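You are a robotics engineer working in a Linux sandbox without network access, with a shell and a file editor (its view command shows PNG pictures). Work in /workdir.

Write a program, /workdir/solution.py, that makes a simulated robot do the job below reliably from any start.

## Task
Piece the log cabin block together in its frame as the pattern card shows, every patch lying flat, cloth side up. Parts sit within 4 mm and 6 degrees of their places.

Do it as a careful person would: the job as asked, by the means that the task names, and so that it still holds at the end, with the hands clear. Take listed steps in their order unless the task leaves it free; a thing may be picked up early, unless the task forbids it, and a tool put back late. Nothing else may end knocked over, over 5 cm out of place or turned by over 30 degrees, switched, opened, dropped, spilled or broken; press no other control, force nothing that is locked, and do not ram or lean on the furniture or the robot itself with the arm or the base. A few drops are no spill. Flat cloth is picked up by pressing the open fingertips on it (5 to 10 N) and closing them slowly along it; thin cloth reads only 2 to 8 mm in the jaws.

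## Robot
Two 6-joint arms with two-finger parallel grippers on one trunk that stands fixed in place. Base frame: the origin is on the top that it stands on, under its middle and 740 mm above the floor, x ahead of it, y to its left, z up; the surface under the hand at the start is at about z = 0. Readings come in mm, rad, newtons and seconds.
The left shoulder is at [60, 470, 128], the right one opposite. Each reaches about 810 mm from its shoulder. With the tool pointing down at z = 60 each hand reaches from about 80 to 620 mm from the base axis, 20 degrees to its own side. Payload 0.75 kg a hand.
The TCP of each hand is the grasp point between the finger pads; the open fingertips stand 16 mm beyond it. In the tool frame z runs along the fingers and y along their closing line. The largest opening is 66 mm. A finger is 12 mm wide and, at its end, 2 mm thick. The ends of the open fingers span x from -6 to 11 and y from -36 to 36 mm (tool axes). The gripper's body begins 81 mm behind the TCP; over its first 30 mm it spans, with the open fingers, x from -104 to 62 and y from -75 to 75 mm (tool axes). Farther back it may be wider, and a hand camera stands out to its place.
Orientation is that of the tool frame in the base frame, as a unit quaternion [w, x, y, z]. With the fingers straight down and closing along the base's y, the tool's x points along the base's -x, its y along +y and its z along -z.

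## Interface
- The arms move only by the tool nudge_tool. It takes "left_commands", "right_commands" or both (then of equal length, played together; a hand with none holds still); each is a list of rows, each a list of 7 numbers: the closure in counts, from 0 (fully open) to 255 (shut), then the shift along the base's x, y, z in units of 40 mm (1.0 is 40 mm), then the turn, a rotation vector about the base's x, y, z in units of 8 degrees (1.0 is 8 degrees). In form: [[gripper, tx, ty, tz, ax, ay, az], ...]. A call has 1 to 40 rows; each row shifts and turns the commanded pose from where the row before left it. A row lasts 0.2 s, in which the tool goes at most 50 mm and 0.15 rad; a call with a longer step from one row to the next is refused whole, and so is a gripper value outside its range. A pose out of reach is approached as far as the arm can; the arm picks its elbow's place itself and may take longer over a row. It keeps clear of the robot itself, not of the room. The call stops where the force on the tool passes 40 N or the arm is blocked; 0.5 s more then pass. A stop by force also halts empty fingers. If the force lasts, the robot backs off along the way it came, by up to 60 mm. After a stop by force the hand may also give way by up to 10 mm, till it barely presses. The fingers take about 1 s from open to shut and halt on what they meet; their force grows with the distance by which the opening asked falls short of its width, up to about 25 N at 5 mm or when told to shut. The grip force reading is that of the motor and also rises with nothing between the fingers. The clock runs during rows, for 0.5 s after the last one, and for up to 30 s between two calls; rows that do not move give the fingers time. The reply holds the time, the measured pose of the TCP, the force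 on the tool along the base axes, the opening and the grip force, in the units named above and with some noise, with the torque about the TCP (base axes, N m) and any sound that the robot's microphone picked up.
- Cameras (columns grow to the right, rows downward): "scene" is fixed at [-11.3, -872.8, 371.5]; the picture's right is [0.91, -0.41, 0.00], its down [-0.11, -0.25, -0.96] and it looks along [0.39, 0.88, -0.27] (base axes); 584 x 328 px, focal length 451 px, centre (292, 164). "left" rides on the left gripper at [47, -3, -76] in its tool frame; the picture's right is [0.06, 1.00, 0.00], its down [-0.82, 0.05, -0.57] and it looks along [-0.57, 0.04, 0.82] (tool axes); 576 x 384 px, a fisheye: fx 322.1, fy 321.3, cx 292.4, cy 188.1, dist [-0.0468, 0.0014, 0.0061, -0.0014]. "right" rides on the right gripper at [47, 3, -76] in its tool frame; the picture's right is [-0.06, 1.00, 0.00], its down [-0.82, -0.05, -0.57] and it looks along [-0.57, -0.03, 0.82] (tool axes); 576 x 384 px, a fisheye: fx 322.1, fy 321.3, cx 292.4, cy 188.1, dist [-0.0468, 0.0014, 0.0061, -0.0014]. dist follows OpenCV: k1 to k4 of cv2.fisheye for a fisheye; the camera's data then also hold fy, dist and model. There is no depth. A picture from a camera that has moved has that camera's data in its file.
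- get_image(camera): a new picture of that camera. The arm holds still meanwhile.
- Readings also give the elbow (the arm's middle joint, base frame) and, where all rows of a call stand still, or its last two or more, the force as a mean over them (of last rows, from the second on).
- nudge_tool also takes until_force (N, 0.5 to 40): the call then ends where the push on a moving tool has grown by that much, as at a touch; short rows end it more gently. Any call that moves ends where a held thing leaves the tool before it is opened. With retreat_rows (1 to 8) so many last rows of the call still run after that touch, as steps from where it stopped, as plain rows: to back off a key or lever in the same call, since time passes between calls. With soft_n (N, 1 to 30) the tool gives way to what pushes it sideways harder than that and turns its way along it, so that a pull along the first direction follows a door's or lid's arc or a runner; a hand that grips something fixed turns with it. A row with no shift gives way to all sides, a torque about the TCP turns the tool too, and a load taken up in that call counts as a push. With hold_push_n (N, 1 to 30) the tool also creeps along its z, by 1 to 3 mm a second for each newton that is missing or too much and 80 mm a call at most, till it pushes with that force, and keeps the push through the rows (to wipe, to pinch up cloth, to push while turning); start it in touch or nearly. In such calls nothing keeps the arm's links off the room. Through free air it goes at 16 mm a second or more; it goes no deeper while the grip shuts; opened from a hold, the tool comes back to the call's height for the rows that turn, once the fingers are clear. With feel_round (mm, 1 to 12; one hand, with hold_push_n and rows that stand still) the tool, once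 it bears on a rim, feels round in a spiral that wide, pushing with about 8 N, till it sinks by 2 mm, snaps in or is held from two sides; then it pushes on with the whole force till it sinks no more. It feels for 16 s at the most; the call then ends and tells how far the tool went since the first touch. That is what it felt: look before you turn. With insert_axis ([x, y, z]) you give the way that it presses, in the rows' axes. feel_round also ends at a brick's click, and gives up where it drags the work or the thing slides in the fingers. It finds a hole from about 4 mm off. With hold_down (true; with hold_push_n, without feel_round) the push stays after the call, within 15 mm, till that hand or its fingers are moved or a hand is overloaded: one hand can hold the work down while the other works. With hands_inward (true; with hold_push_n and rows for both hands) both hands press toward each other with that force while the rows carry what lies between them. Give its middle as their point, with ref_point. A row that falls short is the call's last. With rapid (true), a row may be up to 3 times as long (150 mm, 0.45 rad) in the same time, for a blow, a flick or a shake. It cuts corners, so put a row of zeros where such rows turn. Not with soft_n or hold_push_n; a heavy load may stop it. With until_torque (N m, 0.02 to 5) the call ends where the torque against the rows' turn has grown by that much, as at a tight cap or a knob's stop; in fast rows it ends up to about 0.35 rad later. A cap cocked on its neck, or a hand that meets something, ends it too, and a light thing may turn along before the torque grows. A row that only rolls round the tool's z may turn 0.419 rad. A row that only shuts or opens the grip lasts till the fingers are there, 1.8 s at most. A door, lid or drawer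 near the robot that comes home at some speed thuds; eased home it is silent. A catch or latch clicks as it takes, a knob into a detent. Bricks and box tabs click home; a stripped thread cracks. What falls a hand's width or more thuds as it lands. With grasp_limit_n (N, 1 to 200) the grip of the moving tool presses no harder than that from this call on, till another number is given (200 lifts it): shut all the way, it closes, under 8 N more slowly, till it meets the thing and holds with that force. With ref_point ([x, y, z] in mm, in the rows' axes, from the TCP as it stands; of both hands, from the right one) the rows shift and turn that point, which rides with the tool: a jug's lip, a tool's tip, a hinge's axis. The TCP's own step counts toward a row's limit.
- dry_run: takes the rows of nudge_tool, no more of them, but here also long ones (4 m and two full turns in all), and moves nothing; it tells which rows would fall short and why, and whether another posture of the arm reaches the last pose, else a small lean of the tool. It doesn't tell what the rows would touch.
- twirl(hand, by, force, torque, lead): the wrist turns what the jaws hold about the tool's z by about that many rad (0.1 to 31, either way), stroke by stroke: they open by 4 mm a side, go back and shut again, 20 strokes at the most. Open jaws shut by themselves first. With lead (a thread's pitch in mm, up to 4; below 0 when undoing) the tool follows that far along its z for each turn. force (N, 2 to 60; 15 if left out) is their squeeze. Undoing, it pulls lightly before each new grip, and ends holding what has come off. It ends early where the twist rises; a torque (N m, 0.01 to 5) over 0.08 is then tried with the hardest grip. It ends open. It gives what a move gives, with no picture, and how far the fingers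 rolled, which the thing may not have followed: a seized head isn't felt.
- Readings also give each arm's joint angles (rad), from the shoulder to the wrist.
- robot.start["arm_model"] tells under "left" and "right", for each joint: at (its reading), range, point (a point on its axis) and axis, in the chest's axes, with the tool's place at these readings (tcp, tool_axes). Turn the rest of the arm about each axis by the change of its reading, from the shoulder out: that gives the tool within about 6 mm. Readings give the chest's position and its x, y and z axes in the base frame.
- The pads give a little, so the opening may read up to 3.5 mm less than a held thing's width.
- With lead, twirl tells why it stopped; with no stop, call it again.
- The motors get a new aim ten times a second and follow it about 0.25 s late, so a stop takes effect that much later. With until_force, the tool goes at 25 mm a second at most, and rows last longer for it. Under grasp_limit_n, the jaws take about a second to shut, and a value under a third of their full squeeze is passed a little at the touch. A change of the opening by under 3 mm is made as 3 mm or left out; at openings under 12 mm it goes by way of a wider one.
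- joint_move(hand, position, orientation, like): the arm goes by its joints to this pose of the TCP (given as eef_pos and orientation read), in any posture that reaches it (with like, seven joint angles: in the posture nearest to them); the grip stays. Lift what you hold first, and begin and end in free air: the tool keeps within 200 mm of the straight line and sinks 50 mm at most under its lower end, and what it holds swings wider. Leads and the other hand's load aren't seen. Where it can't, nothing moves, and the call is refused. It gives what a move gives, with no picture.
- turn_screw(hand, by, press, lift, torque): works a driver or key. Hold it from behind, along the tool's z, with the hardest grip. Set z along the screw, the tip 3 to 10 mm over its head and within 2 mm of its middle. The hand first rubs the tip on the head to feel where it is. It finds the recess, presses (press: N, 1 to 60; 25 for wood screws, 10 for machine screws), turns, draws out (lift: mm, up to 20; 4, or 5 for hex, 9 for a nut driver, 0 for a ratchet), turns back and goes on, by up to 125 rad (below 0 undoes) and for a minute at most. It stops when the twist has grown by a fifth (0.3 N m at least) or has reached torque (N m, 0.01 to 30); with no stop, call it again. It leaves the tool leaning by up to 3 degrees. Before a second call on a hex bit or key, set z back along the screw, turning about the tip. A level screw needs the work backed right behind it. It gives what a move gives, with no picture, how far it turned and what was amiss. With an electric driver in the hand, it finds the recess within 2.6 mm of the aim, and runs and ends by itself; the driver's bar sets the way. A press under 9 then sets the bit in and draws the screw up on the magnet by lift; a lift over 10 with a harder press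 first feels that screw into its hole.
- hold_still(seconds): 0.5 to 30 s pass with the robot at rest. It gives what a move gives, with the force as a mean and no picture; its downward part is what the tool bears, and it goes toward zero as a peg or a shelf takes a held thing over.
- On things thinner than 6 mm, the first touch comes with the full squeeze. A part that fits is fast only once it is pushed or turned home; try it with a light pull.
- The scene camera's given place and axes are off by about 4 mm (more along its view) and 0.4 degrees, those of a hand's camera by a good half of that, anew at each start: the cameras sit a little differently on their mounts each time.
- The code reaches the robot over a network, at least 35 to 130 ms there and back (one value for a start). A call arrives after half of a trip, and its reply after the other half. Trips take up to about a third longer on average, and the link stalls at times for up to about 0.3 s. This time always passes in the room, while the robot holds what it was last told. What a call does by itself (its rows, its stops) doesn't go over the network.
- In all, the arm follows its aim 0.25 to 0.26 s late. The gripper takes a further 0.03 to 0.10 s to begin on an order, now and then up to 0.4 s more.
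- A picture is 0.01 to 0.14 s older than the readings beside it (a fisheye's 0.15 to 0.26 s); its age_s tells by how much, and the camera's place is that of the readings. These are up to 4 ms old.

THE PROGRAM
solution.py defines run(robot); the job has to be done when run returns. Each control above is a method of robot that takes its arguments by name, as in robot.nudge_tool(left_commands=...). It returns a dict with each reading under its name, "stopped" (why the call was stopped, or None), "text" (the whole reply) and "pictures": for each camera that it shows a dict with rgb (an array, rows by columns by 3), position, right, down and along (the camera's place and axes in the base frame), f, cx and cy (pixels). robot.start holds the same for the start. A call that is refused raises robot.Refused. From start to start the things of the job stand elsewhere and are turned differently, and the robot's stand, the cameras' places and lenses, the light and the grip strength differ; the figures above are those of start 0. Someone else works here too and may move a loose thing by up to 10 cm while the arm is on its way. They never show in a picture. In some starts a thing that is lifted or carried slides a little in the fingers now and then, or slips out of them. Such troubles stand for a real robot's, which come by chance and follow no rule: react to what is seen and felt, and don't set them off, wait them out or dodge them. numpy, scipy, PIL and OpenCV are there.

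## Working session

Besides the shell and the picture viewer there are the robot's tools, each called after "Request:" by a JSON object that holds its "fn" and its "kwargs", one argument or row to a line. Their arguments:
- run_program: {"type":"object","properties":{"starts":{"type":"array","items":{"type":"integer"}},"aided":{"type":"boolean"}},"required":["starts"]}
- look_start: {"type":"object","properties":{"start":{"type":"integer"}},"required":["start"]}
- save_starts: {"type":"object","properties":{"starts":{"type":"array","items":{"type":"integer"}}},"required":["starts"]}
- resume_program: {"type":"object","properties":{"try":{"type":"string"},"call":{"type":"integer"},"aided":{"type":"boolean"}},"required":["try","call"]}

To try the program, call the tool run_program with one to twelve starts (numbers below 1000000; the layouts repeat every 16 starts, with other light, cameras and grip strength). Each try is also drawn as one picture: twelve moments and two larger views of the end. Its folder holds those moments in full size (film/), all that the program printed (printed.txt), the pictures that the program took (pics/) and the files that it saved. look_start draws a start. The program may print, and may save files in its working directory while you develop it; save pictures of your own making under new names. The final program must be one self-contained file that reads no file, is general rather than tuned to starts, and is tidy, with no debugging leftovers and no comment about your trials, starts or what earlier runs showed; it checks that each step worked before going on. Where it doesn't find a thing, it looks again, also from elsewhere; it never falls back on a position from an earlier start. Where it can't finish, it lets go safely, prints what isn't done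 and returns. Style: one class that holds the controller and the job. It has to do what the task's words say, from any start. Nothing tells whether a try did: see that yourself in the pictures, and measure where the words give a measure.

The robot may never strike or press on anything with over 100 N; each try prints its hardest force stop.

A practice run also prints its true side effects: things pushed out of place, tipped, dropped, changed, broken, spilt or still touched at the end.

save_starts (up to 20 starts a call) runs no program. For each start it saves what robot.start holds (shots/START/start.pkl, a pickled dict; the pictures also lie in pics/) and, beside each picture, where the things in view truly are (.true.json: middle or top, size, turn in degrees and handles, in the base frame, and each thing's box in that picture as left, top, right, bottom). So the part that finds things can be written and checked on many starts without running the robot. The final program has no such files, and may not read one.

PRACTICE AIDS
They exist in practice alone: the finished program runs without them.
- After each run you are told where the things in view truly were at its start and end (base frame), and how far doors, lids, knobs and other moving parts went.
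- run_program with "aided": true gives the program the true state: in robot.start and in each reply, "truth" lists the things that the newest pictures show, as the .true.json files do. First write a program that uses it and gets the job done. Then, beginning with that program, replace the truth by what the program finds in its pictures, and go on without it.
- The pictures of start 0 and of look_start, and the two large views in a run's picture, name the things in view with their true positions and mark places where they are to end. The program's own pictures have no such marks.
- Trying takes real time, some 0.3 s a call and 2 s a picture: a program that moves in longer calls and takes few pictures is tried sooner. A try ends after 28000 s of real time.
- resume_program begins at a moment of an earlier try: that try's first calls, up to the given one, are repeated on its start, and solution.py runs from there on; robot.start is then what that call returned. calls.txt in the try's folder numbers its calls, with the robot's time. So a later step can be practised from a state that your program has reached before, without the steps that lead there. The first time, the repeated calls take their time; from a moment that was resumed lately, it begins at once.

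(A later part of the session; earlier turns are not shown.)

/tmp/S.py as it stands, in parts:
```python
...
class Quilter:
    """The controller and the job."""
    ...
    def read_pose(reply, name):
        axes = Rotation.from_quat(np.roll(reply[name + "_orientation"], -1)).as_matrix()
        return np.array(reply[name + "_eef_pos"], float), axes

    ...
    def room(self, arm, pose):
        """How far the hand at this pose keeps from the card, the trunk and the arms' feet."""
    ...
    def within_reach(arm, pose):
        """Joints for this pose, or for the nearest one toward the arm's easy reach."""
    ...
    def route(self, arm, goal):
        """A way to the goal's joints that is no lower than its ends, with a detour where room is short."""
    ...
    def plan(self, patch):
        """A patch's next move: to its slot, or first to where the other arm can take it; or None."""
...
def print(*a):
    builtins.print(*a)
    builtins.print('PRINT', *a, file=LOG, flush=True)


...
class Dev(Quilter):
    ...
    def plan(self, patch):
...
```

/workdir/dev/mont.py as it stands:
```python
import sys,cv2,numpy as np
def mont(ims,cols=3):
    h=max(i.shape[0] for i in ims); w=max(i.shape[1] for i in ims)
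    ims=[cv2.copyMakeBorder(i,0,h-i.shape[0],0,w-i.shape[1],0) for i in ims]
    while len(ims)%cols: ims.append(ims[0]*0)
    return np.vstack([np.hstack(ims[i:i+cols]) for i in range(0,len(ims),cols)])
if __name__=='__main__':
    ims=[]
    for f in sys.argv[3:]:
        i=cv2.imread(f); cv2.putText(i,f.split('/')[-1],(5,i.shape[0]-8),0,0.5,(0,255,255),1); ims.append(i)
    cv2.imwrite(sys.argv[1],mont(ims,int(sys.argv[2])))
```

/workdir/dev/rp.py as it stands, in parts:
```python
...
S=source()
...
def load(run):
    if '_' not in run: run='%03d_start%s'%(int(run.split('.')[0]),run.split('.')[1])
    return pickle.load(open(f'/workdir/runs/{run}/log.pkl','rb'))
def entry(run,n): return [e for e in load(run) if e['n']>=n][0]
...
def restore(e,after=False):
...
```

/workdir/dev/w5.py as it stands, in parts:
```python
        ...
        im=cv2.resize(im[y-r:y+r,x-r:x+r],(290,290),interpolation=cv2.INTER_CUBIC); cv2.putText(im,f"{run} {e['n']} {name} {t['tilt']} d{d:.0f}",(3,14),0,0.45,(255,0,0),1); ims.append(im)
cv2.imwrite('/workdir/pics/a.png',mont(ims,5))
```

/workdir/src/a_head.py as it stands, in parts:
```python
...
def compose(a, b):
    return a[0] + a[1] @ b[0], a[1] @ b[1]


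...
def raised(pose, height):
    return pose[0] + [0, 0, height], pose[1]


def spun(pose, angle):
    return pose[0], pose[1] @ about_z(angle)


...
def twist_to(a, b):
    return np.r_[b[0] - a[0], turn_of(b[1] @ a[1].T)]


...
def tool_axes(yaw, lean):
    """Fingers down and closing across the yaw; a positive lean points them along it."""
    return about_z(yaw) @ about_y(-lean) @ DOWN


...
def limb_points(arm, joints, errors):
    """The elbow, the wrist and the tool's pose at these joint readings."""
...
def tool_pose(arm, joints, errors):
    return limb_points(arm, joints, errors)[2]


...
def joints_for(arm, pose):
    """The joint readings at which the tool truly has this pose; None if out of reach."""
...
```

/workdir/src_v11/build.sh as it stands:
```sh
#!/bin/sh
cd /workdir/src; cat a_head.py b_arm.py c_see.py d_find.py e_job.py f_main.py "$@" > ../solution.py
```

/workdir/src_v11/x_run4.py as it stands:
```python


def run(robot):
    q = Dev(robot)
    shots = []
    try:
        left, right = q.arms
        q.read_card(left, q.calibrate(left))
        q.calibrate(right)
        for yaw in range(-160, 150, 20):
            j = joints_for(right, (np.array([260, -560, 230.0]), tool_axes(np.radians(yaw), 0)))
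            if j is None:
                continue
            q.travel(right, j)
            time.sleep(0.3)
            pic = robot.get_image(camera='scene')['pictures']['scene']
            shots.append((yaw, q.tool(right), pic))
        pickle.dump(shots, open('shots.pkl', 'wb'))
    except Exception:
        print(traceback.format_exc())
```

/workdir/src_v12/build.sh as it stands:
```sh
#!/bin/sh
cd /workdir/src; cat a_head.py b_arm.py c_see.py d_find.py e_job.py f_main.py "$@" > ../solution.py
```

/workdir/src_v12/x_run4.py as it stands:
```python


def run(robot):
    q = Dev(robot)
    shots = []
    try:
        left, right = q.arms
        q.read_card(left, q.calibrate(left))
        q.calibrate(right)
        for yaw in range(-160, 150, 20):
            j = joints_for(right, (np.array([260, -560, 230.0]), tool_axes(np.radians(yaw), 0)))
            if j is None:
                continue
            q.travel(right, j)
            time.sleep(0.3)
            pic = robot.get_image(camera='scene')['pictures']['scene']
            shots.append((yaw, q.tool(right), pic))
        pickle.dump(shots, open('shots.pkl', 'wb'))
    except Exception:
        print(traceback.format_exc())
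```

Request:
{"fn": "run_program", "kwargs": {
  "starts": [10,11,12,13,14,15],
  "aided": true
}}

```text
start 10: the program ran to its end; ended at 983 s after 557 calls; force stops 0; side effects: none; picture: runs/019_start10/film.png
truly, at the start (base frame, mm): red patch square middle [136.0, 260.0, 9.0], turned -38.0 degrees; cream patch square middle [396.0, -290.0, 9.0], turned 103.0 degrees; yellow patch strip middle [248.0, 275.0, 9.0], turned 155.0 degrees; green patch strip middle [325.0, -409.0, 9.0], turned -14.0 degrees; teal patch strip middle [462.0, -322.0, 9.0], turned 81.0 degrees; pink patch strip middle [334.0, 494.0, 9.0], turned -166.0 degrees; white patch strip middle [330.0, -190.0, 9.0], turned -4.0 degrees; blue patch strip middle [412.0, 202.0, 9.0], turned 46.0 degrees; purple patch strip middle [217.0, 400.0, 9.0], turned -40.0 degrees; orange patch strip middle [230.0, -306.0, 9.0], turned 0.0 degrees; beige patch strip middle [383.0, 328.0, 9.0], turned 175.0 degrees; brown patch strip middle [253.0, -245.0, 9.0], turned 0.0 degrees; black patch strip middle [199.0, 188.0, 9.0], turned 177.0 degrees; block frame middle [310.0, 5.0, 9.0], turned -90.0 degrees; pattern card middle [621.0, -24.0, 133.0], turned -85.0 degrees
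truly, at the end (base frame, mm): red patch square middle [310.0, 4.0, 17.0], turned -90.0 degrees; cream patch square middle [309.0, -26.0, 17.0], turned -180.0 degrees; yellow patch strip middle [339.0, -10.0, 17.0], turned 89.0 degrees; green patch strip middle [324.0, 34.0, 17.0], turned -180.0 degrees; teal patch strip middle [280.0, 3.0, 17.0], turned 90.0 degrees; pink patch strip middle [310.0, -54.0, 17.0], turned 0.0 degrees; white patch strip middle [368.0, -9.0, 17.0], turned 90.0 degrees; blue patch strip middle [325.0, 61.0, 17.0], turned 0.0 degrees; purple patch strip middle [252.0, 3.0, 17.0], turned -90.0 degrees; orange patch strip middle [310.0, -81.0, 17.0], turned 0.0 degrees; beige patch strip middle [395.0, -10.0, 17.0], turned -90.0 degrees; brown patch strip middle [322.0, 89.0, 17.0], turned -180.0 degrees; black patch strip middle [225.0, 4.0, 17.0], turned 90.0 degrees
The block is pieced together.

start 11: the program ran to its end; ended at 971 s after 493 calls; force stops 0; side effects: none; picture: runs/019_start11/film.png
truly, at the start (base frame, mm): red patch square middle [438.0, 290.0, 9.0], turned -129.0 degrees; cream patch square middle [208.0, -292.0, 9.0], turned 173.0 degrees; yellow patch strip middle [486.0, 203.0, 9.0], turned 82.0 degrees; green patch strip middle [313.0, -413.0, 9.0], turned -22.0 degrees; teal patch strip middle [412.0, -224.0, 9.0], turned 27.0 degrees; pink patch strip middle [516.0, 356.0, 9.0], turned -18.0 degrees; white patch strip middle [264.0, -244.0, 9.0], turned 5.0 degrees; blue patch strip middle [155.0, 291.0, 9.0], turned -173.0 degrees; purple patch strip middle [224.0, 436.0, 9.0], turned 43.0 degrees; orange patch strip middle [512.0, -409.0, 9.0], turned -102.0 degrees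; beige patch strip middle [199.0, 206.0, 9.0], turned 170.0 degrees; brown patch strip middle [435.0, -356.0, 9.0], turned -98.0 degrees; black patch strip middle [359.0, 137.0, 9.0], turned 4.0 degrees; block frame middle [360.0, -45.0, 9.0], turned -90.0 degrees; pattern card middle [655.0, 58.0, 133.0], turned -88.0 degrees
truly, at the end (base frame, mm): red patch square middle [360.0, -45.0, 17.0], turned 0.0 degrees; cream patch square middle [361.0, -75.0, 17.0], turned 180.0 degrees; yellow patch strip middle [390.0, -58.0, 17.0], turned -90.0 degrees; green patch strip middle [374.0, -15.0, 17.0], turned 180.0 degrees; teal patch strip middle [330.0, -45.0, 17.0], turned 90.0 degrees; pink patch strip middle [359.0, -102.0, 17.0], turned -180.0 degrees; white patch strip middle [418.0, -59.0, 17.0], turned 90.0 degrees; blue patch strip middle [373.0, 13.0, 17.0], turned 0.0 degrees; purple patch strip middle [303.0, -46.0, 17.0], turned -90.0 degrees; orange patch strip middle [360.0, -130.0, 17.0], turned -180.0 degrees; beige patch strip middle [446.0, -56.0, 17.0], turned -90.0 degrees; brown patch strip middle [373.0, 41.0, 17.0], turned 0.0 degrees; black patch strip middle [275.0, -46.0, 17.0], turned -90.0 degrees
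the black patch is not where it was
the beige patch slipped out of the fingers
the purple patch slipped out of the fingers
The block is pieced together.

start 12: the program ran to its end; ended at 696 s after 428 calls; force stops 0; side effects: none; picture: runs/019_start12/film.png
truly, at the start (base frame, mm): red patch square middle [431.0, 233.0, 9.0], turned -166.0 degrees; cream patch square middle [413.0, -336.0, 9.0], turned 140.0 degrees; yellow patch strip middle [242.0, 431.0, 9.0], turned 153.0 degrees; green patch strip middle [291.0, -296.0, 9.0], turned -147.0 degrees; teal patch strip middle [487.0, -238.0, 9.0], turned 26.0 degrees; pink patch strip middle [197.0, 270.0, 9.0], turned -114.0 degrees; white patch strip middle [210.0, -342.0, 9.0], turned -72.0 degrees; blue patch strip middle [348.0, 325.0, 9.0], turned -84.0 degrees; purple patch strip middle [391.0, 430.0, 9.0], turned -13.0 degrees; orange patch strip middle [341.0, -164.0, 9.0], turned -166.0 degrees; beige patch strip middle [614.0, 403.0, 9.0], turned -60.0 degrees; brown patch strip middle [282.0, -236.0, 9.0], turned -3.0 degrees; black patch strip middle [328.0, 162.0, 9.0], turned -6.0 degrees; block frame middle [360.0, 5.0, 9.0], turned -90.0 degrees; pattern card middle [634.0, 59.0, 133.0], turned -97.0 degrees
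truly, at the end (base frame, mm): red patch square middle [361.0, 5.0, 17.0], turned 90.0 degrees; cream patch square middle [360.0, -26.0, 17.0], turned -180.0 degrees; yellow patch strip middle [390.0, -9.0, 17.0], turned -89.0 degrees; green patch strip middle [374.0, 35.0, 17.0], turned -1.0 degrees; teal patch strip middle [331.0, 5.0, 17.0], turned 90.0 degrees; pink patch strip middle [361.0, -53.0, 17.0], turned -179.0 degrees; white patch strip middle [418.0, -9.0, 17.0], turned 90.0 degrees; blue patch strip middle [375.0, 62.0, 17.0], turned 0.0 degrees; purple patch strip middle [303.0, 4.0, 17.0], turned -90.0 degrees; orange patch strip middle [360.0, -81.0, 17.0], turned -180.0 degrees; beige patch strip middle [446.0, -10.0, 17.0], turned -90.0 degrees; brown patch strip middle [375.0, 90.0, 17.0], turned -180.0 degrees; black patch strip middle [275.0, 5.0, 17.0], turned -90.0 degrees
The block is pieced together.

start 13: the program ran to its end; ended at 1131 s after 590 calls; force stops 0; side effects: none; picture: runs/019_start13/film.png
truly, at the start (base frame, mm): red patch square middle [494.0, 416.0, 9.0], turned 77.0 degrees; cream patch square middle [478.0, -344.0, 9.0], turned -155.0 degrees; yellow patch strip middle [635.0, 364.0, 9.0], turned -143.0 degrees; green patch strip middle [589.0, -212.0, 9.0], turned -90.0 degrees; teal patch strip middle [484.0, -221.0, 9.0], turned 16.0 degrees; pink patch strip middle [338.0, 426.0, 9.0], turned -17.0 degrees; white patch strip middle [426.0, -144.0, 9.0], turned 177.0 degrees; blue patch strip middle [225.0, 471.0, 9.0], turned -106.0 degrees; purple patch strip middle [436.0, 292.0, 9.0], turned 44.0 degrees; orange patch strip middle [284.0, -323.0, 9.0], turned -29.0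 degrees; beige patch strip middle [262.0, 309.0, 9.0], turned -145.0 degrees; brown patch strip middle [155.0, -150.0, 9.0], turned 177.0 degrees; black patch strip middle [240.0, 172.0, 9.0], turned 172.0 degrees; block frame middle [360.0, 5.0, 9.0], turned -90.0 degrees; pattern card middle [612.0, 80.0, 133.0], turned -89.0 degrees
truly, at the end (base frame, mm): red patch square middle [362.0, 4.0, 17.0], turned -90.0 degrees; cream patch square middle [360.0, -25.0, 17.0], turned -88.0 degrees; yellow patch strip middle [391.0, -9.0, 17.0], turned -90.0 degrees; green patch strip middle [375.0, 34.0, 17.0], turned 180.0 degrees; teal patch strip middle [331.0, 5.0, 17.0], turned 89.0 degrees; pink patch strip middle [362.0, -53.0, 17.0], turned -180.0 degrees; white patch strip middle [419.0, -9.0, 17.0], turned 90.0 degrees; blue patch strip middle [375.0, 62.0, 17.0], turned 180.0 degrees; purple patch strip middle [303.0, 5.0, 17.0], turned -90.0 degrees; orange patch strip middle [360.0, -81.0, 17.0], turned 0.0 degrees; beige patch strip middle [446.0, -8.0, 17.0], turned -90.0 degrees; brown patch strip middle [373.0, 90.0, 17.0], turned 0.0 degrees; black patch strip middle [276.0, 5.0, 17.0], turned 90.0 degrees
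The block is pieced together.

start 14: the program ran to its end; ended at 932 s after 481 calls; force stops 0; side effects: none; picture: runs/019_start14/film.png
truly, at the start (base frame, mm): red patch square middle [319.0, 252.0, 9.0], turned 90.0 degrees; cream patch square middle [414.0, -275.0, 9.0], turned -62.0 degrees; yellow patch strip middle [405.0, 419.0, 9.0], turned -98.0 degrees; green patch strip middle [418.0, -195.0, 9.0], turned 60.0 degrees; teal patch strip middle [247.0, -408.0, 9.0], turned -165.0 degrees; pink patch strip middle [465.0, 179.0, 9.0], turned -156.0 degrees; white patch strip middle [189.0, 22.0, 9.0], turned -70.0 degrees; blue patch strip middle [277.0, 451.0, 9.0], turned -155.0 degrees; purple patch strip middle [481.0, 317.0, 9.0], turned -173.0 degrees; orange patch strip middle [518.0, -411.0, 9.0], turned 177.0 degrees; beige patch strip middle [196.0, 293.0, 9.0], turned -45.0 degrees; brown patch strip middle [146.0, -148.0, 9.0], turned -30.0 degrees; black patch strip middle [229.0, 173.0, 9.0], turned -2.0 degrees; block frame middle [360.0, 5.0, 9.0], turned -90.0 degrees; pattern card middle [663.0, 18.0, 133.0], turned -89.0 degrees
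truly, at the end (base frame, mm): red patch square middle [362.0, 5.0, 17.0], turned -90.0 degrees; cream patch square middle [361.0, -26.0, 17.0], turned 0.0 degrees; yellow patch strip middle [390.0, -10.0, 17.0], turned -90.0 degrees; green patch strip middle [375.0, 35.0, 17.0], turned 180.0 degrees; teal patch strip middle [331.0, 5.0, 17.0], turned -90.0 degrees; pink patch strip middle [361.0, -53.0, 17.0], turned 180.0 degrees; white patch strip middle [418.0, -9.0, 17.0], turned 90.0 degrees; blue patch strip middle [374.0, 63.0, 17.0], turned 180.0 degrees; purple patch strip middle [303.0, 4.0, 17.0], turned 90.0 degrees; orange patch strip middle [360.0, -80.0, 17.0], turned 180.0 degrees; beige patch strip middle [446.0, -9.0, 17.0], turned 90.0 degrees; brown patch strip middle [373.0, 90.0, 17.0], turned 0.0 degrees; black patch strip middle [276.0, 5.0, 17.0], turned -90.0 degrees
The block is pieced together.

start 15: the program ran to its end; ended at 858 s after 481 calls; force stops 0; side effects: none; picture: runs/019_start15/film.png
truly, at the start (base frame, mm): red patch square middle [447.0, 376.0, 9.0], turned -75.0 degrees; cream patch square middle [534.0, -354.0, 9.0], turned -141.0 degrees; yellow patch strip middle [534.0, 251.0, 9.0], turned -63.0 degrees; green patch strip middle [475.0, -355.0, 9.0], turned 65.0 degrees; teal patch strip middle [209.0, -366.0, 9.0], turned -86.0 degrees; pink patch strip middle [544.0, 373.0, 9.0], turned 165.0 degrees; white patch strip middle [243.0, -162.0, 9.0], turned -17.0 degrees; blue patch strip middle [158.0, 30.0, 9.0], turned -78.0 degrees; purple patch strip middle [190.0, 420.0, 9.0], turned 76.0 degrees; orange patch strip middle [380.0, -339.0, 9.0], turned 82.0 degrees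; beige patch strip middle [325.0, 284.0, 9.0], turned 26.0 degrees; brown patch strip middle [314.0, -227.0, 9.0], turned -2.0 degrees; black patch strip middle [261.0, 187.0, 9.0], turned -175.0 degrees; block frame middle [360.0, 5.0, 9.0], turned -90.0 degrees; pattern card middle [686.0, 10.0, 133.0], turned -92.0 degrees
truly, at the end (base frame, mm): red patch square middle [360.0, 5.0, 17.0], turned -90.0 degrees; cream patch square middle [361.0, -24.0, 17.0], turned -90.0 degrees; yellow patch strip middle [392.0, -9.0, 17.0], turned -90.0 degrees; green patch strip middle [374.0, 35.0, 17.0], turned 180.0 degrees; teal patch strip middle [330.0, 7.0, 17.0], turned -93.0 degrees; pink patch strip middle [361.0, -52.0, 17.0], turned -1.0 degrees; white patch strip middle [419.0, -8.0, 17.0], turned -90.0 degrees; blue patch strip middle [374.0, 63.0, 17.0], turned 0.0 degrees; purple patch strip middle [190.0, 420.0, 9.0], turned 76.0 degrees; orange patch strip middle [361.0, -80.0, 17.0], turned 0.0 degrees; beige patch strip middle [446.0, -7.0, 17.0], turned 90.0 degrees; brown patch strip middle [373.0, 91.0, 17.0], turned -180.0 degrees; black patch strip middle [276.0, 6.0, 17.0], turned 90.0 degrees
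the left arm fell short of [191. 426.  54.]
the left arm fell short of [187. 360. 136.]
the left arm fell short of [191. 426.  54.]
the left arm fell short of [187. 360. 136.]
the left arm fell short of [191. 426.  54.]
the left arm fell short of [187. 360. 136.]
the left arm fell short of [191. 426.  54.]
the left arm fell short of [187. 360. 136.]
the left arm fell short of [191. 427.  53.]
the left arm fell short of [187. 360. 135.]
the left arm fell short of [191. 426.  53.]
the left arm fell short of [187. 360. 135.]
the left arm fell short of [192. 426.  53.]
the left arm fell short of [187. 359. 135.]
the left arm fell short of [191. 426.  53.]
the left arm fell short of [187. 360. 135.]
the left arm fell short of [191. 426.  53.]
the left arm fell short of [187. 360. 135.]
the left arm fell short of [192. 426.  53.]
the left arm fell short of [187. 360. 135.]
the left arm fell short of [192. 425.  54.]
the left arm fell short of [187. 360. 135.]
the left arm fell short of [192. 426.  54.]
the left arm fell short of [187. 360. 136.]
Not in place: purple
```

```bash
cd /workdir; grep -n "purple\|fell short" runs/019_start15/say.txt | head -20; n=$(grep -n "fell short" runs/019_start15/say.txt | head -1 | cut -d: -f1); sed -n "$((n-8)),$((n+12))p" runs/019_start15/say.txt | cut -c1-220; ls runs/019_start15 | head; sed -n 1,3p runs/019_start15/calls.txt | cut -c1-300
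```

```text
210:[366 #184] ==== purple left cost 2.2 lay lean -5 [ 5.35  0.   16.47] 46.0 [306.   6.  17.] 0.3s
214:PRINT the left arm fell short of [191. 426.  54.]
215:[381 #188] ==== purple left cost 2.1 lay lean -5 [ 5.35  0.   16.47] 46.0 [306.   6.  17.] 0.3s
216:PRINT the left arm fell short of [187. 360. 136.]
217:[384 #189] ==== purple left cost 2.1 lay lean -5 [ 5.35  0.   16.47] 46.0 [306.   6.  17.] 0.3s
220:PRINT the left arm fell short of [191. 426.  54.]
221:[388 #192] ==== purple left cost 2.1 lay lean -5 [ 5.35  0.   16.47] 46.0 [306.   6.  17.] 0.3s
222:PRINT the left arm fell short of [187. 360. 136.]
223:[391 #193] ==== purple left cost 2.1 lay lean -5 [ 5.35  0.   16.47] 46.0 [306.   6.  17.] 0.3s
226:PRINT the left arm fell short of [191. 426.  54.]
227:[395 #196] ==== purple left cost 2.1 lay lean -5 [ 5.35  0.   16.47] 46.0 [306.   6.  17.] 0.3s
228:PRINT the left arm fell short of [187. 360. 136.]
229:[398 #197] ==== purple left cost 2.1 lay lean -5 [ 5.35  0.   16.47] 46.0 [306.   6.  17.] 0.3s
232:PRINT the left arm fell short of [191. 426.  54.]
233:[402 #200] ==== purple left cost 2.1 lay lean -5 [ 5.35  0.   16.47] 46.0 [306.   6.  17.] 0.3s
234:PRINT the left arm fell short of [187. 360. 136.]
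235:[405 #201] ==== purple left cost 2.1 lay lean -5 [ 5.35  0.   16.47] 46.0 [306.   6.  17.] 0.3s
238:PRINT the left arm fell short of [191. 427.  53.]
239:[409 #204] ==== purple left cost 2.2 lay lean -5 [ 5.35  0.   16.47] 46.0 [306.   6.  17.] 0.2s
240:PRINT the left arm fell short of [187. 360. 135.]
[360 #182] match r dcam [ 0.  -0.  -0.1] [1. 1. 0.] sh86 bei:889- bro:8--- fra:8978 ora:98-8 whi:--9-
[366 #183]   travel r [ 412. -124.  164.] err [ 1.  -0.5  1.7] [ 0. -8. -6.]
[366 #184] match r dcam [-1.3 -0.6 -0.8] [-0.  1. -1.] sh81 bei:999- bla:8799 blu:6977 bro:9-8- fra:7488 ora:8998 tea:3--3 whi:-97-
[366 #184] MEASURED orange cloth est [361.9 -79.2  17. ] yaw 0.2 tilt 0.0 off [ 0.1 -1.2] | true [361.0, -79.0, 17.0] 0.0 tilt 0 err [ 0.9 -0.2  0. ]
[366 #184] ==== purple left cost 2.2 lay lean -5 [ 5.35  0.   16.47] 46.0 [306.   6.  17.] 0.3s
[373 #185]   travel r [ 303. -470.  259.] err [ 2.8 -0.4  0.5] [-2.  0.  2.]
[379 #186]   travel l [186. 359. 136.] err [-1.1 -0.2  0.4] [0. 3. 2.]
[379 #187] match l dcam [-0.   0.2  0.1] [-0.  0.  0.] sh75 pur:7848 red:-87-
PRINT the left arm fell short of [191. 426.  54.]
[381 #188] ==== purple left cost 2.1 lay lean -5 [ 5.35  0.   16.47] 46.0 [306.   6.  17.] 0.3s
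PRINT the left arm fell short of [187. 360. 136.]
[384 #189] ==== purple left cost 2.1 lay lean -5 [ 5.35  0.   16.47] 46.0 [306.   6.  17.] 0.3s
[386 #190]   travel l [186. 359. 137.] err [-1.6 -0.5  1.1] [ 6. -1.  9.]
[386 #191] match l dcam [-0.1 -0.1  0.1] [-0.  1. -0.] sh76 pur:7868 red:-87-
PRINT the left arm fell short of [191. 426.  54.]
[388 #192] ==== purple left cost 2.1 lay lean -5 [ 5.35  0.   16.47] 46.0 [306.   6.  17.] 0.3s
PRINT the left arm fell short of [187. 360. 136.]
[391 #193] ==== purple left cost 2.1 lay lean -5 [ 5.35  0.   16.47] 46.0 [306.   6.  17.] 0.3s
[393 #194]   travel l [184. 359. 135.] err [-3.2 -0.9 -0.8] [ 5. -4.  8.]
[393 #195] match l dcam [ 0.  -0.   0.1] [-0. -0. -0.] sh78 pur:7858 red:-87-
PRINT the left arm fell short of [191. 426.  54.]
calls.txt
film
film.png
idents.pkl
log.pkl
pics
printed.txt
say.txt
solution.py
1 2.6 s nudge_tool
2 5.8 s nudge_tool
3 6.2 s get_image
```

```bash
cd /workdir; cat dev/rp.py; sed -n 184,194p runs/019_start15/calls.txt; ls runs/019_start15/pics | sed -n 55,70p; python3 - <<'P'
import pickle,numpy as np
d=pickle.load(open('/workdir/shots/15/start.pkl','rb'))
for k,v in d['arm_model']['left'].items(): print(k,np.round(v,3).tolist())
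P
```

```text
"""replay recorded pictures against the current source"""
import sys,pickle,copy,types,numpy as np,cv2,glob,functools
from mont import mont
def source(extra=()):
    import os
    parts=['a_head','b_arm','c_see','d_find','e_job','f_main','x_dev1']+list(extra)
    m=types.ModuleType('S'); src=''.join(open(f'/workdir/src/{p}.py').read() for p in parts); open('/tmp/S.py','w').write(src); exec(compile(src,'/tmp/S.py','exec'),m.__dict__); m.time=types.SimpleNamespace(sleep=lambda t:None,process_time=lambda:0); return m
S=source()
@functools.lru_cache(2)
def load(run):
    if '_' not in run: run='%03d_start%s'%(int(run.split('.')[0]),run.split('.')[1])
    return pickle.load(open(f'/workdir/runs/{run}/log.pkl','rb'))
def entry(run,n): return [e for e in load(run) if e['n']>=n][0]
class One:
    def __init__(s,e): s.e=e
    def get_image(s,camera):
        p=dict(s.e['picture']); p['rgb']=cv2.imdecode(p['rgb'],1); return {'pictures':{camera:p}}
def restore(e,after=False):
    q=S.Quilter.__new__(S.Quilter); q.__dict__.update(copy.deepcopy(e['state'])); q.robot=One(e)
    for p in q.patches:
        p.cloth=np.array(S.CLOTHS[p.name][1]); vars(p).update(S.shape(p,getattr(p,'up','cloth')))
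    for a in q.arms: a.lens=dict(e['picture'],rgb=np.zeros((384,576,3))); a.blind=None
    q.P={p.name:p for p in q.patches}
    arm=[a for a in q.arms if a.name==e['arm']][0]
    if after and 'after' in e:
        for a,x in zip(q.arms,e['after']['errors']): a.errors=x.copy()
        for b in [q.frame,*q.patches]: b.pose=e['after']['poses'][b.name]
    return q,q.snap(arm)
def draw(q,view,fit,scale=1,gamma=0.8):
    im=(255*(view.lens['rgb'][...,::-1]/255)**gamma).astype(np.uint8); im=cv2.resize(im,None,fx=scale,fy=scale,interpolation=cv2.INTER_CUBIC)
    if hasattr(fit,'outline'):
        o=fit.outline; u=o.pixels[:,2]+o.normals*fit.moved[:,None]
        for p,t,s in zip(u,fit.trust,fit.seen):
            if s: cv2.circle(im,tuple(((p+.5)*scale-.5).round().astype(int).tolist()),1,(0,255,0) if t>0.5 else (0,0,255),-1)
    return im
184 366.7 s get_image
185 373.0 s nudge_tool
186 378.8 s nudge_tool
187 379.1 s get_image
188 381.2 s nudge_tool
189 383.8 s nudge_tool
190 385.6 s nudge_tool
191 385.9 s get_image
192 388.1 s nudge_tool
193 390.6 s nudge_tool
194 392.6 s nudge_tool
074_right.json
074_right.png
078_left.json
078_left.png
080_left.json
080_left.png
089_left.json
089_left.png
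092_left.json
092_left.png
104_left.json
104_left.png
107_left.json
107_left.png
111_right.json
111_right.png
at [0.94, 0.45, 0.0, 0.999, 0.002, 1.71, 0.933]
range [[-3.054, 3.054], [-1.815, 1.222], [0.0, 0.0], [0.035, 3.107], [-3.054, 3.054], [-1.833, 2.199], [-3.054, 3.054]]
point [[60.0, 470.0, -48.0], [60.0, 470.0, 0.0], [60.0, 470.0, 0.0], [168.5, 321.4, 244.4], [285.6, 161.1, 268.8], [344.1, 81.0, 281.0], [343.0, 82.3, 176.3]]
axis [[0.0, 0.0, -1.0], [0.808, 0.59, 0.0], [0.0, 0.0, 0.0], [0.808, 0.59, 0.0], [-0.585, 0.802, -0.122], [0.808, 0.59, -0.002], [0.011, -0.013, 1.0]]Traceback (most recent call last):
  File "<stdin>", line 3, in <module>
    return _wrapfunc(a, 'round', decimals=decimals, out=out)
    return _wrapit(obj, method, *args, **kwds)
    result = getattr(arr, method)(*args, **kwds)
numpy._core._exceptions._UFuncOutputCastingError: Cannot cast ufunc 'multiply' output from dtype('float64') to dtype('bool') with casting rule 'same_kind'
```

```bash
cd /workdir/dev; cat > z1.py <<'P'
from rp import *
np.set_printoptions(suppress=True, linewidth=200, precision=2)
e=entry('19.15',187); q,v=restore(e,True)
p=q.P['purple']; a=q.arms[0]
m=q.plan(p); print(m.cost,m.spin,m.hold)
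pose=S.compose(S.spun(p.pose,m.spin),S.raised(m.hold.pose,S.GRIP_DEPTH+20))
g=q.within_reach(a,pose); print('goal',g,'now',a.joints, 'room',q.room(a,pose)); print(S.limb_points(a,g,a.errors)); print(a.limits, a.links,a.hand,a.crook)
for j in q.route(a,g): t=S.tool_pose(a,j,a.errors); print(j,t[0],q.room(a,t))
pickle.dump((e['state'],g),open('/workdir/dev/st15.pkl','wb'))
P
python3 z1.py; grep -n -i "self\|robot itself\|dry_run" /workdir/src/x_run1.py /workdir/src/x_run3.py /workdir/src/x_run4.py | grep -i dry
```

```text
2.1182488946503906 0.0 namespace(cost=np.float64(0.11265437122289516), opening=np.float64(46.0), pose=(array([ 5.35,  0.  , 16.47]), array([[-1.  ,  0.  , -0.09],
       [ 0.  ,  1.  ,  0.  ],
       [ 0.09,  0.  , -1.  ]])))
goal [ 0.2  -0.6   2.72  0.11  1.02  1.46] now [ 0.71 -0.61  2.42  0.02  1.33  2.28] room 8.835053419034395
(array([-54.82, 494.65, 409.76]), array([195.  , 442.3 , 252.58]), (array([191.44, 425.98,  53.64]), array([[-0.25, -0.97, -0.02],
       [-0.96,  0.25, -0.08],
       [ 0.08, -0.  , -1.  ]])))
[[-3.05  3.05]
 [-1.82  1.22]
 [ 0.03  3.11]
 [-3.05  3.05]
 [-1.83  2.2 ]
 [-3.05  3.05]] [305.92 299.95] 199.72668825172062 0.19569979005949123
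[ 0.7  -0.61  2.43  0.02  1.32  2.25] [186.82 361.85 133.33] 43.9795512821068
[ 0.66 -0.61  2.45  0.03  1.3   2.19] [188.96 366.56 127.35] 39.86098610772453
[ 0.6  -0.61  2.49  0.04  1.27  2.1 ] [191.64 373.81 118.32] 33.95347794408029
[ 0.54 -0.61  2.52  0.05  1.24  2.01] [193.65 381.24 109.23] 28.498944512181836
[ 0.49 -0.61  2.55  0.06  1.2   1.92] [194.99 388.79 100.07] 23.58583946569142
[ 0.43 -0.61  2.58  0.07  1.17  1.83] [195.65 396.38  90.85] 19.297495977370204
[ 0.37 -0.61  2.61  0.08  1.13  1.74] [195.61 403.97  81.57] 15.65538810536431
[ 0.32 -0.6   2.65  0.09  1.1   1.65] [194.9  411.47  72.23] 12.658991520931039
[ 0.26 -0.6   2.68  0.1   1.06  1.55] [193.5  418.83  62.83] 10.387276136014592
[ 0.22 -0.6   2.71  0.11  1.03  1.49] [192.2  423.62  56.62] 9.274226872496541
[ 0.2  -0.6   2.72  0.11  1.02  1.46] [191.44 425.98  53.64] 8.83505341903441
```

```bash
cd /workdir/src; cat > x_run7.py <<'P'


def run(robot):
    q = Quilter(robot)
    arm = q.arms[0]
    def dry(pose):
        step = twist_to(arm.aim, pose)
        r = robot.dry_run(left_commands=[[0, *(step / np.repeat([40, np.radians(8)], 3)).tolist()]])
        return r['text']
    n = 0
    for r_, z in ((140, 54), (140, 10), (160, 10), (180, 10), (200, 10)):
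        for yaw in range(-150, 151, 50):
            for lean in (0,):
                pose = (np.array([60 + r_ * np.cos(-.3), 470 + r_ * np.sin(-.3), z]), tool_axes(np.radians(yaw) - .3, np.radians(lean)))
                j = joints_for(arm, pose)
                t = dry(pose)
                builtins.print(r_, z, yaw, lean, 'room %.0f' % q.room(arm, pose), None if j is None else j.round(2), t[:330].replace('\n', ' | ') if n < 3 else t[:150].replace('\n', ' | '))
                n += 1
P
./build.sh x_dev1.py x_run7.py
```

```text
(no output)
```

Request:
{"fn": "run_program", "kwargs": {
  "starts": [15],
  "aided": true
}}

```text
start 15: the program ran to its end; ended at 4 s after 35 calls; force stops 0; side effects: none; picture: runs/020_start15/film.png
truly, at the start (base frame, mm): red patch square middle [447.0, 376.0, 9.0], turned -75.0 degrees; cream patch square middle [534.0, -354.0, 9.0], turned -141.0 degrees; yellow patch strip middle [534.0, 251.0, 9.0], turned -63.0 degrees; green patch strip middle [475.0, -355.0, 9.0], turned 65.0 degrees; teal patch strip middle [209.0, -366.0, 9.0], turned -86.0 degrees; pink patch strip middle [544.0, 373.0, 9.0], turned 165.0 degrees; white patch strip middle [243.0, -162.0, 9.0], turned -17.0 degrees; blue patch strip middle [158.0, 30.0, 9.0], turned -78.0 degrees; purple patch strip middle [190.0, 420.0, 9.0], turned 76.0 degrees; orange patch strip middle [380.0, -339.0, 9.0], turned 82.0 degrees; beige patch strip middle [325.0, 284.0, 9.0], turned 26.0 degrees; brown patch strip middle [314.0, -227.0, 9.0], turned -2.0 degrees; black patch strip middle [261.0, 187.0, 9.0], turned -175.0 degrees; block frame middle [360.0, 5.0, 9.0], turned -90.0 degrees; pattern card middle [686.0, 10.0, 133.0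], turned -92.0 degrees
truly, at the end (base frame, mm): red patch square middle [447.0, 376.0, 9.0], turned -75.0 degrees; cream patch square middle [534.0, -354.0, 9.0], turned -141.0 degrees; yellow patch strip middle [534.0, 251.0, 9.0], turned -63.0 degrees; green patch strip middle [475.0, -355.0, 9.0], turned 65.0 degrees; teal patch strip middle [209.0, -366.0, 9.0], turned -86.0 degrees; pink patch strip middle [544.0, 373.0, 9.0], turned 165.0 degrees; white patch strip middle [243.0, -162.0, 9.0], turned -17.0 degrees; blue patch strip middle [158.0, 30.0, 9.0], turned -78.0 degrees; purple patch strip middle [190.0, 420.0, 9.0], turned 76.0 degrees; orange patch strip middle [380.0, -339.0, 9.0], turned 82.0 degrees; beige patch strip middle [325.0, 284.0, 9.0], turned 26.0 degrees; brown patch strip middle [314.0, -227.0, 9.0], turned -2.0 degrees; black patch strip middle [261.0, 187.0, 9.0], turned -175.0 degrees; block frame middle [360.0, 5.0, 9.0], turned -90.0 degrees; pattern card middle [686.0, 10.0, 133.0], turned -92.0 degrees
 31.0 mm and 0.157 rad; no clear posture reaches the last pose 
160 10 -50 0 room 38 [ 0.3  -0.33  2.74 -0.    0.74 -0.87] left hand would fall short: row 1 (row 1: the arm would meet the robot's body; short by 26.0 mm and 0.07 rad; no clear posture reaches the last pose f
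160 10 0 0 room 43 [ 0.3  -0.33  2.74 -0.    0.74 -0.  ] left hand would fall short: row 1 (row 1: the arm would meet the robot's body; short by 15.0 mm and 0.017 rad; no clear posture reaches the last pose 
160 10 50 0 room 38 [ 0.3  -0.33  2.74 -0.    0.74  0.87] left hand would fall short: row 1 (row 1: the arm would meet the robot's body; short by 33.0 mm and 0.052 rad; no clear posture reaches the last pose 
160 10 100 0 room 26 [ 0.3  -0.33  2.74 -0.    0.74  1.74] left hand would fall short: row 1 (row 1: the arm would meet the robot's body; short by 32.0 mm and 0.105 rad; no clear posture reaches the last pose 
160 10 150 0 room 9 [ 0.3  -0.33  2.74 -0.    0.74  2.62] left hand would fall short: row 1 (row 1: the arm would meet the robot's body; short by 8.0 mm and 0.035 rad; no clear posture reaches the last pose f
180 10 -150 0 room 26 [ 0.3  -0.26  2.67 -0.    0.73 -2.62] every row is in reach
180 10 -100 0 room 46 [ 0.3  -0.26  2.67 -0.    0.73 -1.75] left hand would fall short: row 1 (row 1: the arm would meet the robot's body; short by 8.0 mm and 0.035 rad; no clear posture reaches the last pose f
180 10 -50 0 room 57 [ 0.3  -0.26  2.67 -0.    0.73 -0.87] every row is in reach
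180 10 0 0 room 63 [ 0.3  -0.26  2.67 -0.    0.73 -0.  ] every row is in reach
180 10 50 0 room 57 [ 0.3  -0.26  2.67 -0.    0.73  0.87] every row is in reach
180 10 100 0 room 46 [ 0.3  -0.26  2.67 -0.    0.73  1.74] left hand would fall short: row 1 (row 1: the arm would meet the robot's body; short by 12.0 mm and 0.035 rad; no clear posture reaches the last pose 
180 10 150 0 room 27 [ 0.3  -0.26  2.67 -0.    0.73  2.62] every row is in reach
200 10 -150 0 room 45 [ 0.3  -0.19  2.61 -0.    0.73 -2.62] every row is in reach
200 10 -100 0 room 66 [ 0.3  -0.19  2.61 -0.    0.73 -1.75] every row is in reach
200 10 -50 0 room 76 [ 0.3  -0.19  2.61 -0.    0.73 -0.87] every row is in reach
200 10 0 0 room 83 [ 0.3  -0.19  2.61 -0.    0.73 -0.  ] every row is in reach
200 10 50 0 room 76 [ 0.3  -0.19  2.61 -0.    0.73  0.87] every row is in reach
200 10 100 0 room 66 [ 0.3  -0.19  2.61 -0.    0.73  1.74] every row is in reach
200 10 150 0 room 45 [ 0.3  -0.19  2.61 -0.    0.73  2.62] every row is in reach
```

```bash
cd /workdir; head -12 runs/020_start15/printed.txt | cut -c1-420; cd src; cat > x_run7.py <<'P'


def run(robot):
    q = Quilter(robot)
    rng = np.random.default_rng(0)
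    out = []
    for arm in q.arms:
        n = 0
        while n < 700:
            if rng.random() < 0.7:
                r_, b = rng.uniform(100, 240), rng.uniform(-1.9, 0.9) * np.sign(arm.shoulder[1])
                xy = arm.shoulder[:2] + r_ * np.array([np.cos(b), np.sin(b)])
            else:
                xy = np.array([rng.uniform(40, 220), rng.uniform(-160, 160)])
            pose = (np.r_[xy, rng.choice([25, rng.uniform(20, 260)])], tool_axes(rng.uniform(-np.pi, np.pi), np.radians(rng.uniform(-30, 40))))
            j = joints_for(arm, pose)
            if j is None or q.room(arm, pose) < -15:
                continue
            n += 1
            step = twist_to(q.read_pose(robot.start, arm.name), pose)
            r = robot.dry_run(**{arm.name + '_commands': [[0, *(step / np.repeat([40, np.radians(8)], 3)).tolist()]]})
            out.append((arm.name, pose, j, q.room(arm, pose), r['text']))
            if len(out) == 1:
                print(r.keys())
    pickle.dump((out, q.arms), open('dry.pkl', 'wb'))
P
./build.sh x_dev1.py x_run7.py
```

```text
140 54 -150 0 room -7 [ 0.3  -0.58  2.71 -0.    1.02 -2.62] left hand would fall short: row 1 (row 1: the arm would meet the robot's body; short by 24.0 mm and 0.157 rad; no clear posture reaches the last pose from here; it does with the tool turned by [0.262, 0.052, 0.0] rad about the base axes)
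140 54 -100 0 room 6 [ 0.3  -0.58  2.71 -0.    1.02 -1.75] left hand would fall short: row 1 (row 1: the arm would meet the robot's body; short by 43.0 mm and 0.209 rad; no clear posture reaches the last pose from here)
140 54 -50 0 room 19 [ 0.3  -0.58  2.71 -0.    1.02 -0.87] left hand would fall short: row 1 (row 1: the arm would meet the robot's body; short by 28.0 mm and 0.087 rad; no clear posture reaches the last pose from here)
140 54 0 0 room 24 [ 0.3  -0.58  2.71 -0.    1.02 -0.  ] every row is in reach
140 54 50 0 room 19 [ 0.3  -0.58  2.71 -0.    1.02  0.87] left hand would fall short: row 1 (row 1: the arm would meet the robot's body; short by 37.0 mm and 0.052 rad; no clear posture reaches the last pose 
140 54 100 0 room 6 [ 0.3  -0.58  2.71 -0.    1.02  1.74] left hand would fall short: row 1 (row 1: the arm would meet the robot's body; short by 44.0 mm and 0.157 rad; no clear posture reaches the last pose 
140 54 150 0 room -7 [ 0.3  -0.58  2.71 -0.    1.02  2.62] left hand would fall short: row 1 (row 1: the arm would meet the robot's body; short by 19.0 mm and 0.105 rad; no clear posture reaches the last pose 
140 10 -150 0 room -7 [ 0.3  -0.42  2.8  -0.    0.76 -2.62] left hand would fall short: row 1 (row 1: the arm would meet the robot's body; short by 62.0 mm and 0.419 rad; no clear posture reaches the last pose 
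140 10 -100 0 room 6 [ 0.3  -0.42  2.8  -0.    0.76 -1.75] left hand would fall short: row 1 (row 1: the arm would meet the robot's body; short by 67.0 mm and 0.314 rad; no clear posture reaches the last pose 
140 10 -50 0 room 19 [ 0.3  -0.42  2.8  -0.    0.76 -0.87] left hand would fall short: row 1 (row 1: the arm would meet the robot's body; short by 44.0 mm and 0.122 rad; no clear posture reaches the last pose 
140 10 0 0 room 24 [ 0.3  -0.42  2.8  -0.    0.76 -0.  ] left hand would fall short: row 1 (row 1: the arm would meet the robot's body; short by 15.0 mm and 0.017 rad; no clear posture reaches the last pose 
140 10 50 0 room 19 [ 0.3  -0.42  2.8  -0.    0.76  0.87] left hand would fall short: row 1 (row 1: the arm would meet the robot's body; short by 64.0 mm and 0.087 rad; no clear posture reaches the last pose 
```

Request:
{"fn": "run_program", "kwargs": {
  "starts": [15],
  "aided": true
}}

```text
start 15: the program ran to its end; ended at 159 s after 1400 calls; force stops 0; side effects: none; picture: runs/021_start15/film.png
truly, at the start (base frame, mm): red patch square middle [447.0, 376.0, 9.0], turned -75.0 degrees; cream patch square middle [534.0, -354.0, 9.0], turned -141.0 degrees; yellow patch strip middle [534.0, 251.0, 9.0], turned -63.0 degrees; green patch strip middle [475.0, -355.0, 9.0], turned 65.0 degrees; teal patch strip middle [209.0, -366.0, 9.0], turned -86.0 degrees; pink patch strip middle [544.0, 373.0, 9.0], turned 165.0 degrees; white patch strip middle [243.0, -162.0, 9.0], turned -17.0 degrees; blue patch strip middle [158.0, 30.0, 9.0], turned -78.0 degrees; purple patch strip middle [190.0, 420.0, 9.0], turned 76.0 degrees; orange patch strip middle [380.0, -339.0, 9.0], turned 82.0 degrees; beige patch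 strip middle [325.0, 284.0, 9.0], turned 26.0 degrees; brown patch strip middle [314.0, -227.0, 9.0], turned -2.0 degrees; black patch strip middle [261.0, 187.0, 9.0], turned -175.0 degrees; block frame middle [360.0, 5.0, 9.0], turned -90.0 degrees; pattern card middle [686.0, 10.0, 133.0], turned -92.0 degrees
truly, at the end (base frame, mm): red patch square middle [447.0, 376.0, 9.0], turned -75.0 degrees; cream patch square middle [534.0, -354.0, 9.0], turned -141.0 degrees; yellow patch strip middle [534.0, 251.0, 9.0], turned -63.0 degrees; green patch strip middle [475.0, -355.0, 9.0], turned 65.0 degrees; teal patch strip middle [209.0, -366.0, 9.0], turned -86.0 degrees; pink patch strip middle [544.0, 373.0, 9.0], turned 165.0 degrees; white patch strip middle [243.0, -162.0, 9.0], turned -17.0 degrees; blue patch strip middle [158.0, 30.0, 9.0], turned -78.0 degrees; purple patch strip middle [190.0, 420.0, 9.0], turned 76.0 degrees; orange patch strip middle [380.0, -339.0, 9.0], turned 82.0 degrees; beige patch strip middle [325.0, 284.0, 9.0], turned 26.0 degrees; brown patch strip middle [314.0, -227.0, 9.0], turned -2.0 degrees; black patch strip middle [261.0, 187.0, 9.0], turned -175.0 degrees; block frame middle [360.0, 5.0, 9.0], turned -90.0 degrees; pattern card middle [686.0, 10.0, 133.0], turned -92.0 degrees
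dict_keys(['stopped', 'text', 'left hand would fall short', 'truth', 'pictures'])
```

```bash
cd /workdir/dev; cat > z2.py <<'P'
from rp import *
import collections,re
np.set_printoptions(suppress=True, linewidth=200, precision=2)
out,arms=pickle.load(open('/workdir/runs/021_start15/dry.pkl','rb'))
print(collections.Counter(re.sub(r'[-\d.]+','#',t)[:170] for *_,t in out).most_common(12))
import matplotlib; matplotlib.use('Agg'); import matplotlib.pyplot as plt
fig,ax=plt.subplots(2,3,figsize=(16,9))
for name,pose,j,room,t in out:
    a=arms[name=='right']; bad='fall short' in t; c='r' if 'no clear posture' in t else 'orange' if bad else 'g'
    e,w,tool=S.limb_points(a,j,a.errors); r=np.hypot(*(pose[0]-a.shoulder)[:2]); 
    if r<260:
        ax[0,0].plot(r,pose[0][2],'.',c=c); ax[0,1].plot(np.hypot(*(w-a.shoulder)[:2]),w[2],'.',c=c); ax[0,2].plot(room,j[2],'.',c=c)
    else:
        ax[1,0].plot(pose[0][0],pose[0][1]*np.sign(a.shoulder[1]),'.',c=c); ax[1,1].plot(room,pose[0][2],'.',c=c)
plt.tight_layout(); plt.savefig('/workdir/pics/a.png',dpi=80)
P
python3 z2.py
```

```text
[('every row is in reach', 1000), ("left hand would fall short: row # (row #: the arm would meet the robot's body; short by # mm and # rad; no clear posture reaches the last pose from here)", 85), ('right hand would fall short: row # (row #: joint # at its end (# is at the shoulder); short by # mm and # rad; another posture of the arm reaches the last pose)', 73), ('left hand would fall short: row # (row #: joint # at its end (# is at the shoulder); short by # mm and # rad; another posture of the arm reaches the last pose)', 67), ("right hand would fall short: row # (row #: the arm would meet the robot's body; short by # mm and # rad; no clear posture reaches the last pose from here)", 67), ("right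 hand would fall short: row # (row #: the arm would meet the robot's body; short by # mm and # rad; no clear posture reaches the last pose from here; it does with th", 44), ("left hand would fall short: row # (row #: the arm would meet the robot's body; short by # mm and # rad; no clear posture reaches the last pose from here; it does with the", 37), ('left hand would fall short: row # (row #: joint # at its end (# is at the shoulder); short by # mm and # rad; no clear posture reaches the last pose from here)', 8), ('right hand would fall short: row # (row #: joint # at its end (# is at the shoulder); short by # mm and # rad; no clear posture reaches the last pose from here; it does w', 7), ("right hand would fall short: row # (row #: the arm would meet the robot's body; short by # mm and # rad; another posture of the arm reaches the last pose)", 4), ("left hand would fall short: row # (row #: the arm would meet the robot's body; short by # mm and # rad; another posture of the arm reaches the last pose)", 3), ('left hand would fall short: row # (row #: joint # at its end (# is at the shoulder); short by # mm and # rad; no clear posture reaches the last pose from here; it does wi', 3)]Traceback (most recent call last):
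  File "/workdir/dev/z2.py", line 6, in <module>
    import matplotlib; matplotlib.use('Agg'); import matplotlib.pyplot as plt
    ^^^^^^^^^^^^^^^^^
ModuleNotFoundError: No module named 'matplotlib'
```

View /workdir/pics/a.png

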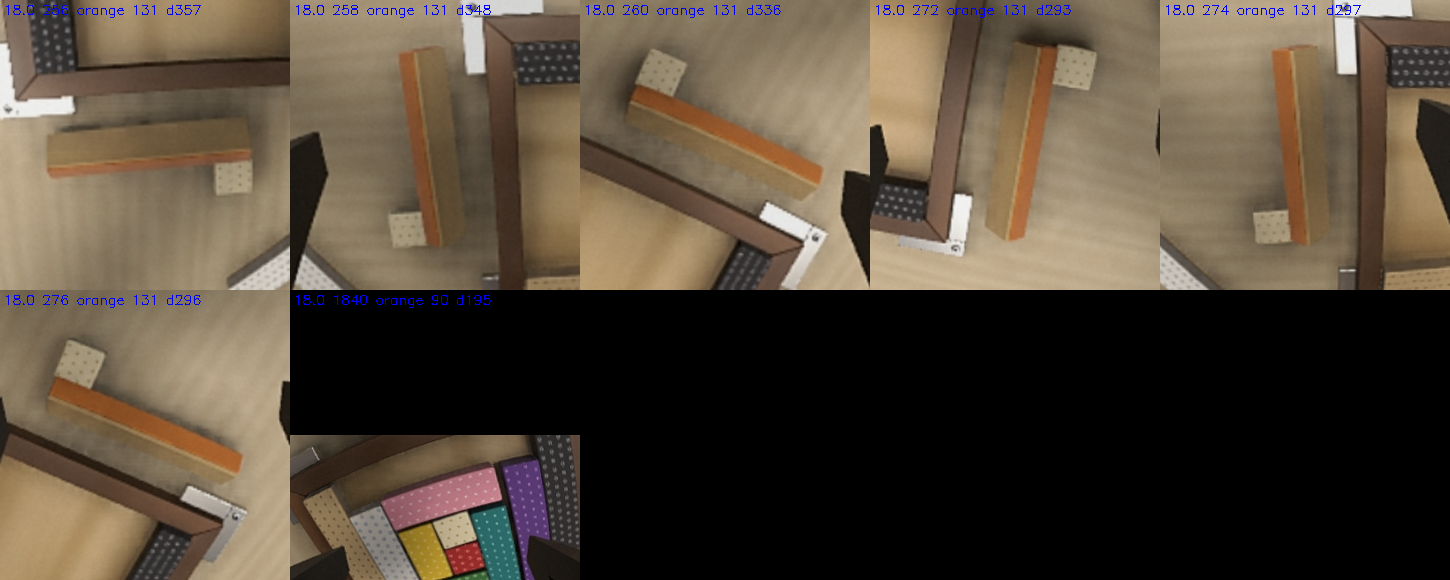

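```bash
cd /workdir/dev; cat > z2.py <<'P'
from rp import *
import collections,re
np.set_printoptions(suppress=True, linewidth=200, precision=2)
out,arms=pickle.load(open('/workdir/runs/021_start15/dry.pkl','rb'))
im=np.full((800,1500,3),255,np.uint8)
def dot(k,x,y,c): cv2.circle(im,(int(k%3*500+x),int(k//3*400+399-y)),2,c,-1)
for name,pose,j,room,t in out:
    a=arms[name=='right']; bad='fall short' in t; body='body' in t
    if bad and not body and 'no clear' not in t: continue
    c=(0,0,255) if 'no clear posture' in t else (0,160,255) if bad else (0,160,0)
    e,w,tool=S.limb_points(a,j,a.errors); r=np.hypot(*(pose[0]-a.shoulder)[:2]); 
    if r<260:
        dot(0,(r-90)*3,pose[0][2]*1.4,c); dot(1,np.hypot(*(w-a.shoulder)[:2])*1.3,(w[2]-150)*1.2,c); dot(2,(room+20)*3,(j[2]-1.5)*250,c)
    else:
        dot(3,pose[0][0]*2,200+pose[0][1]*np.sign(a.shoulder[1]),c); dot(4,(room+20)*3,pose[0][2]*1.4,c)
cv2.imwrite('/workdir/pics/a.png',im)
P
python3 z2.py
```

```text
(no output)
```

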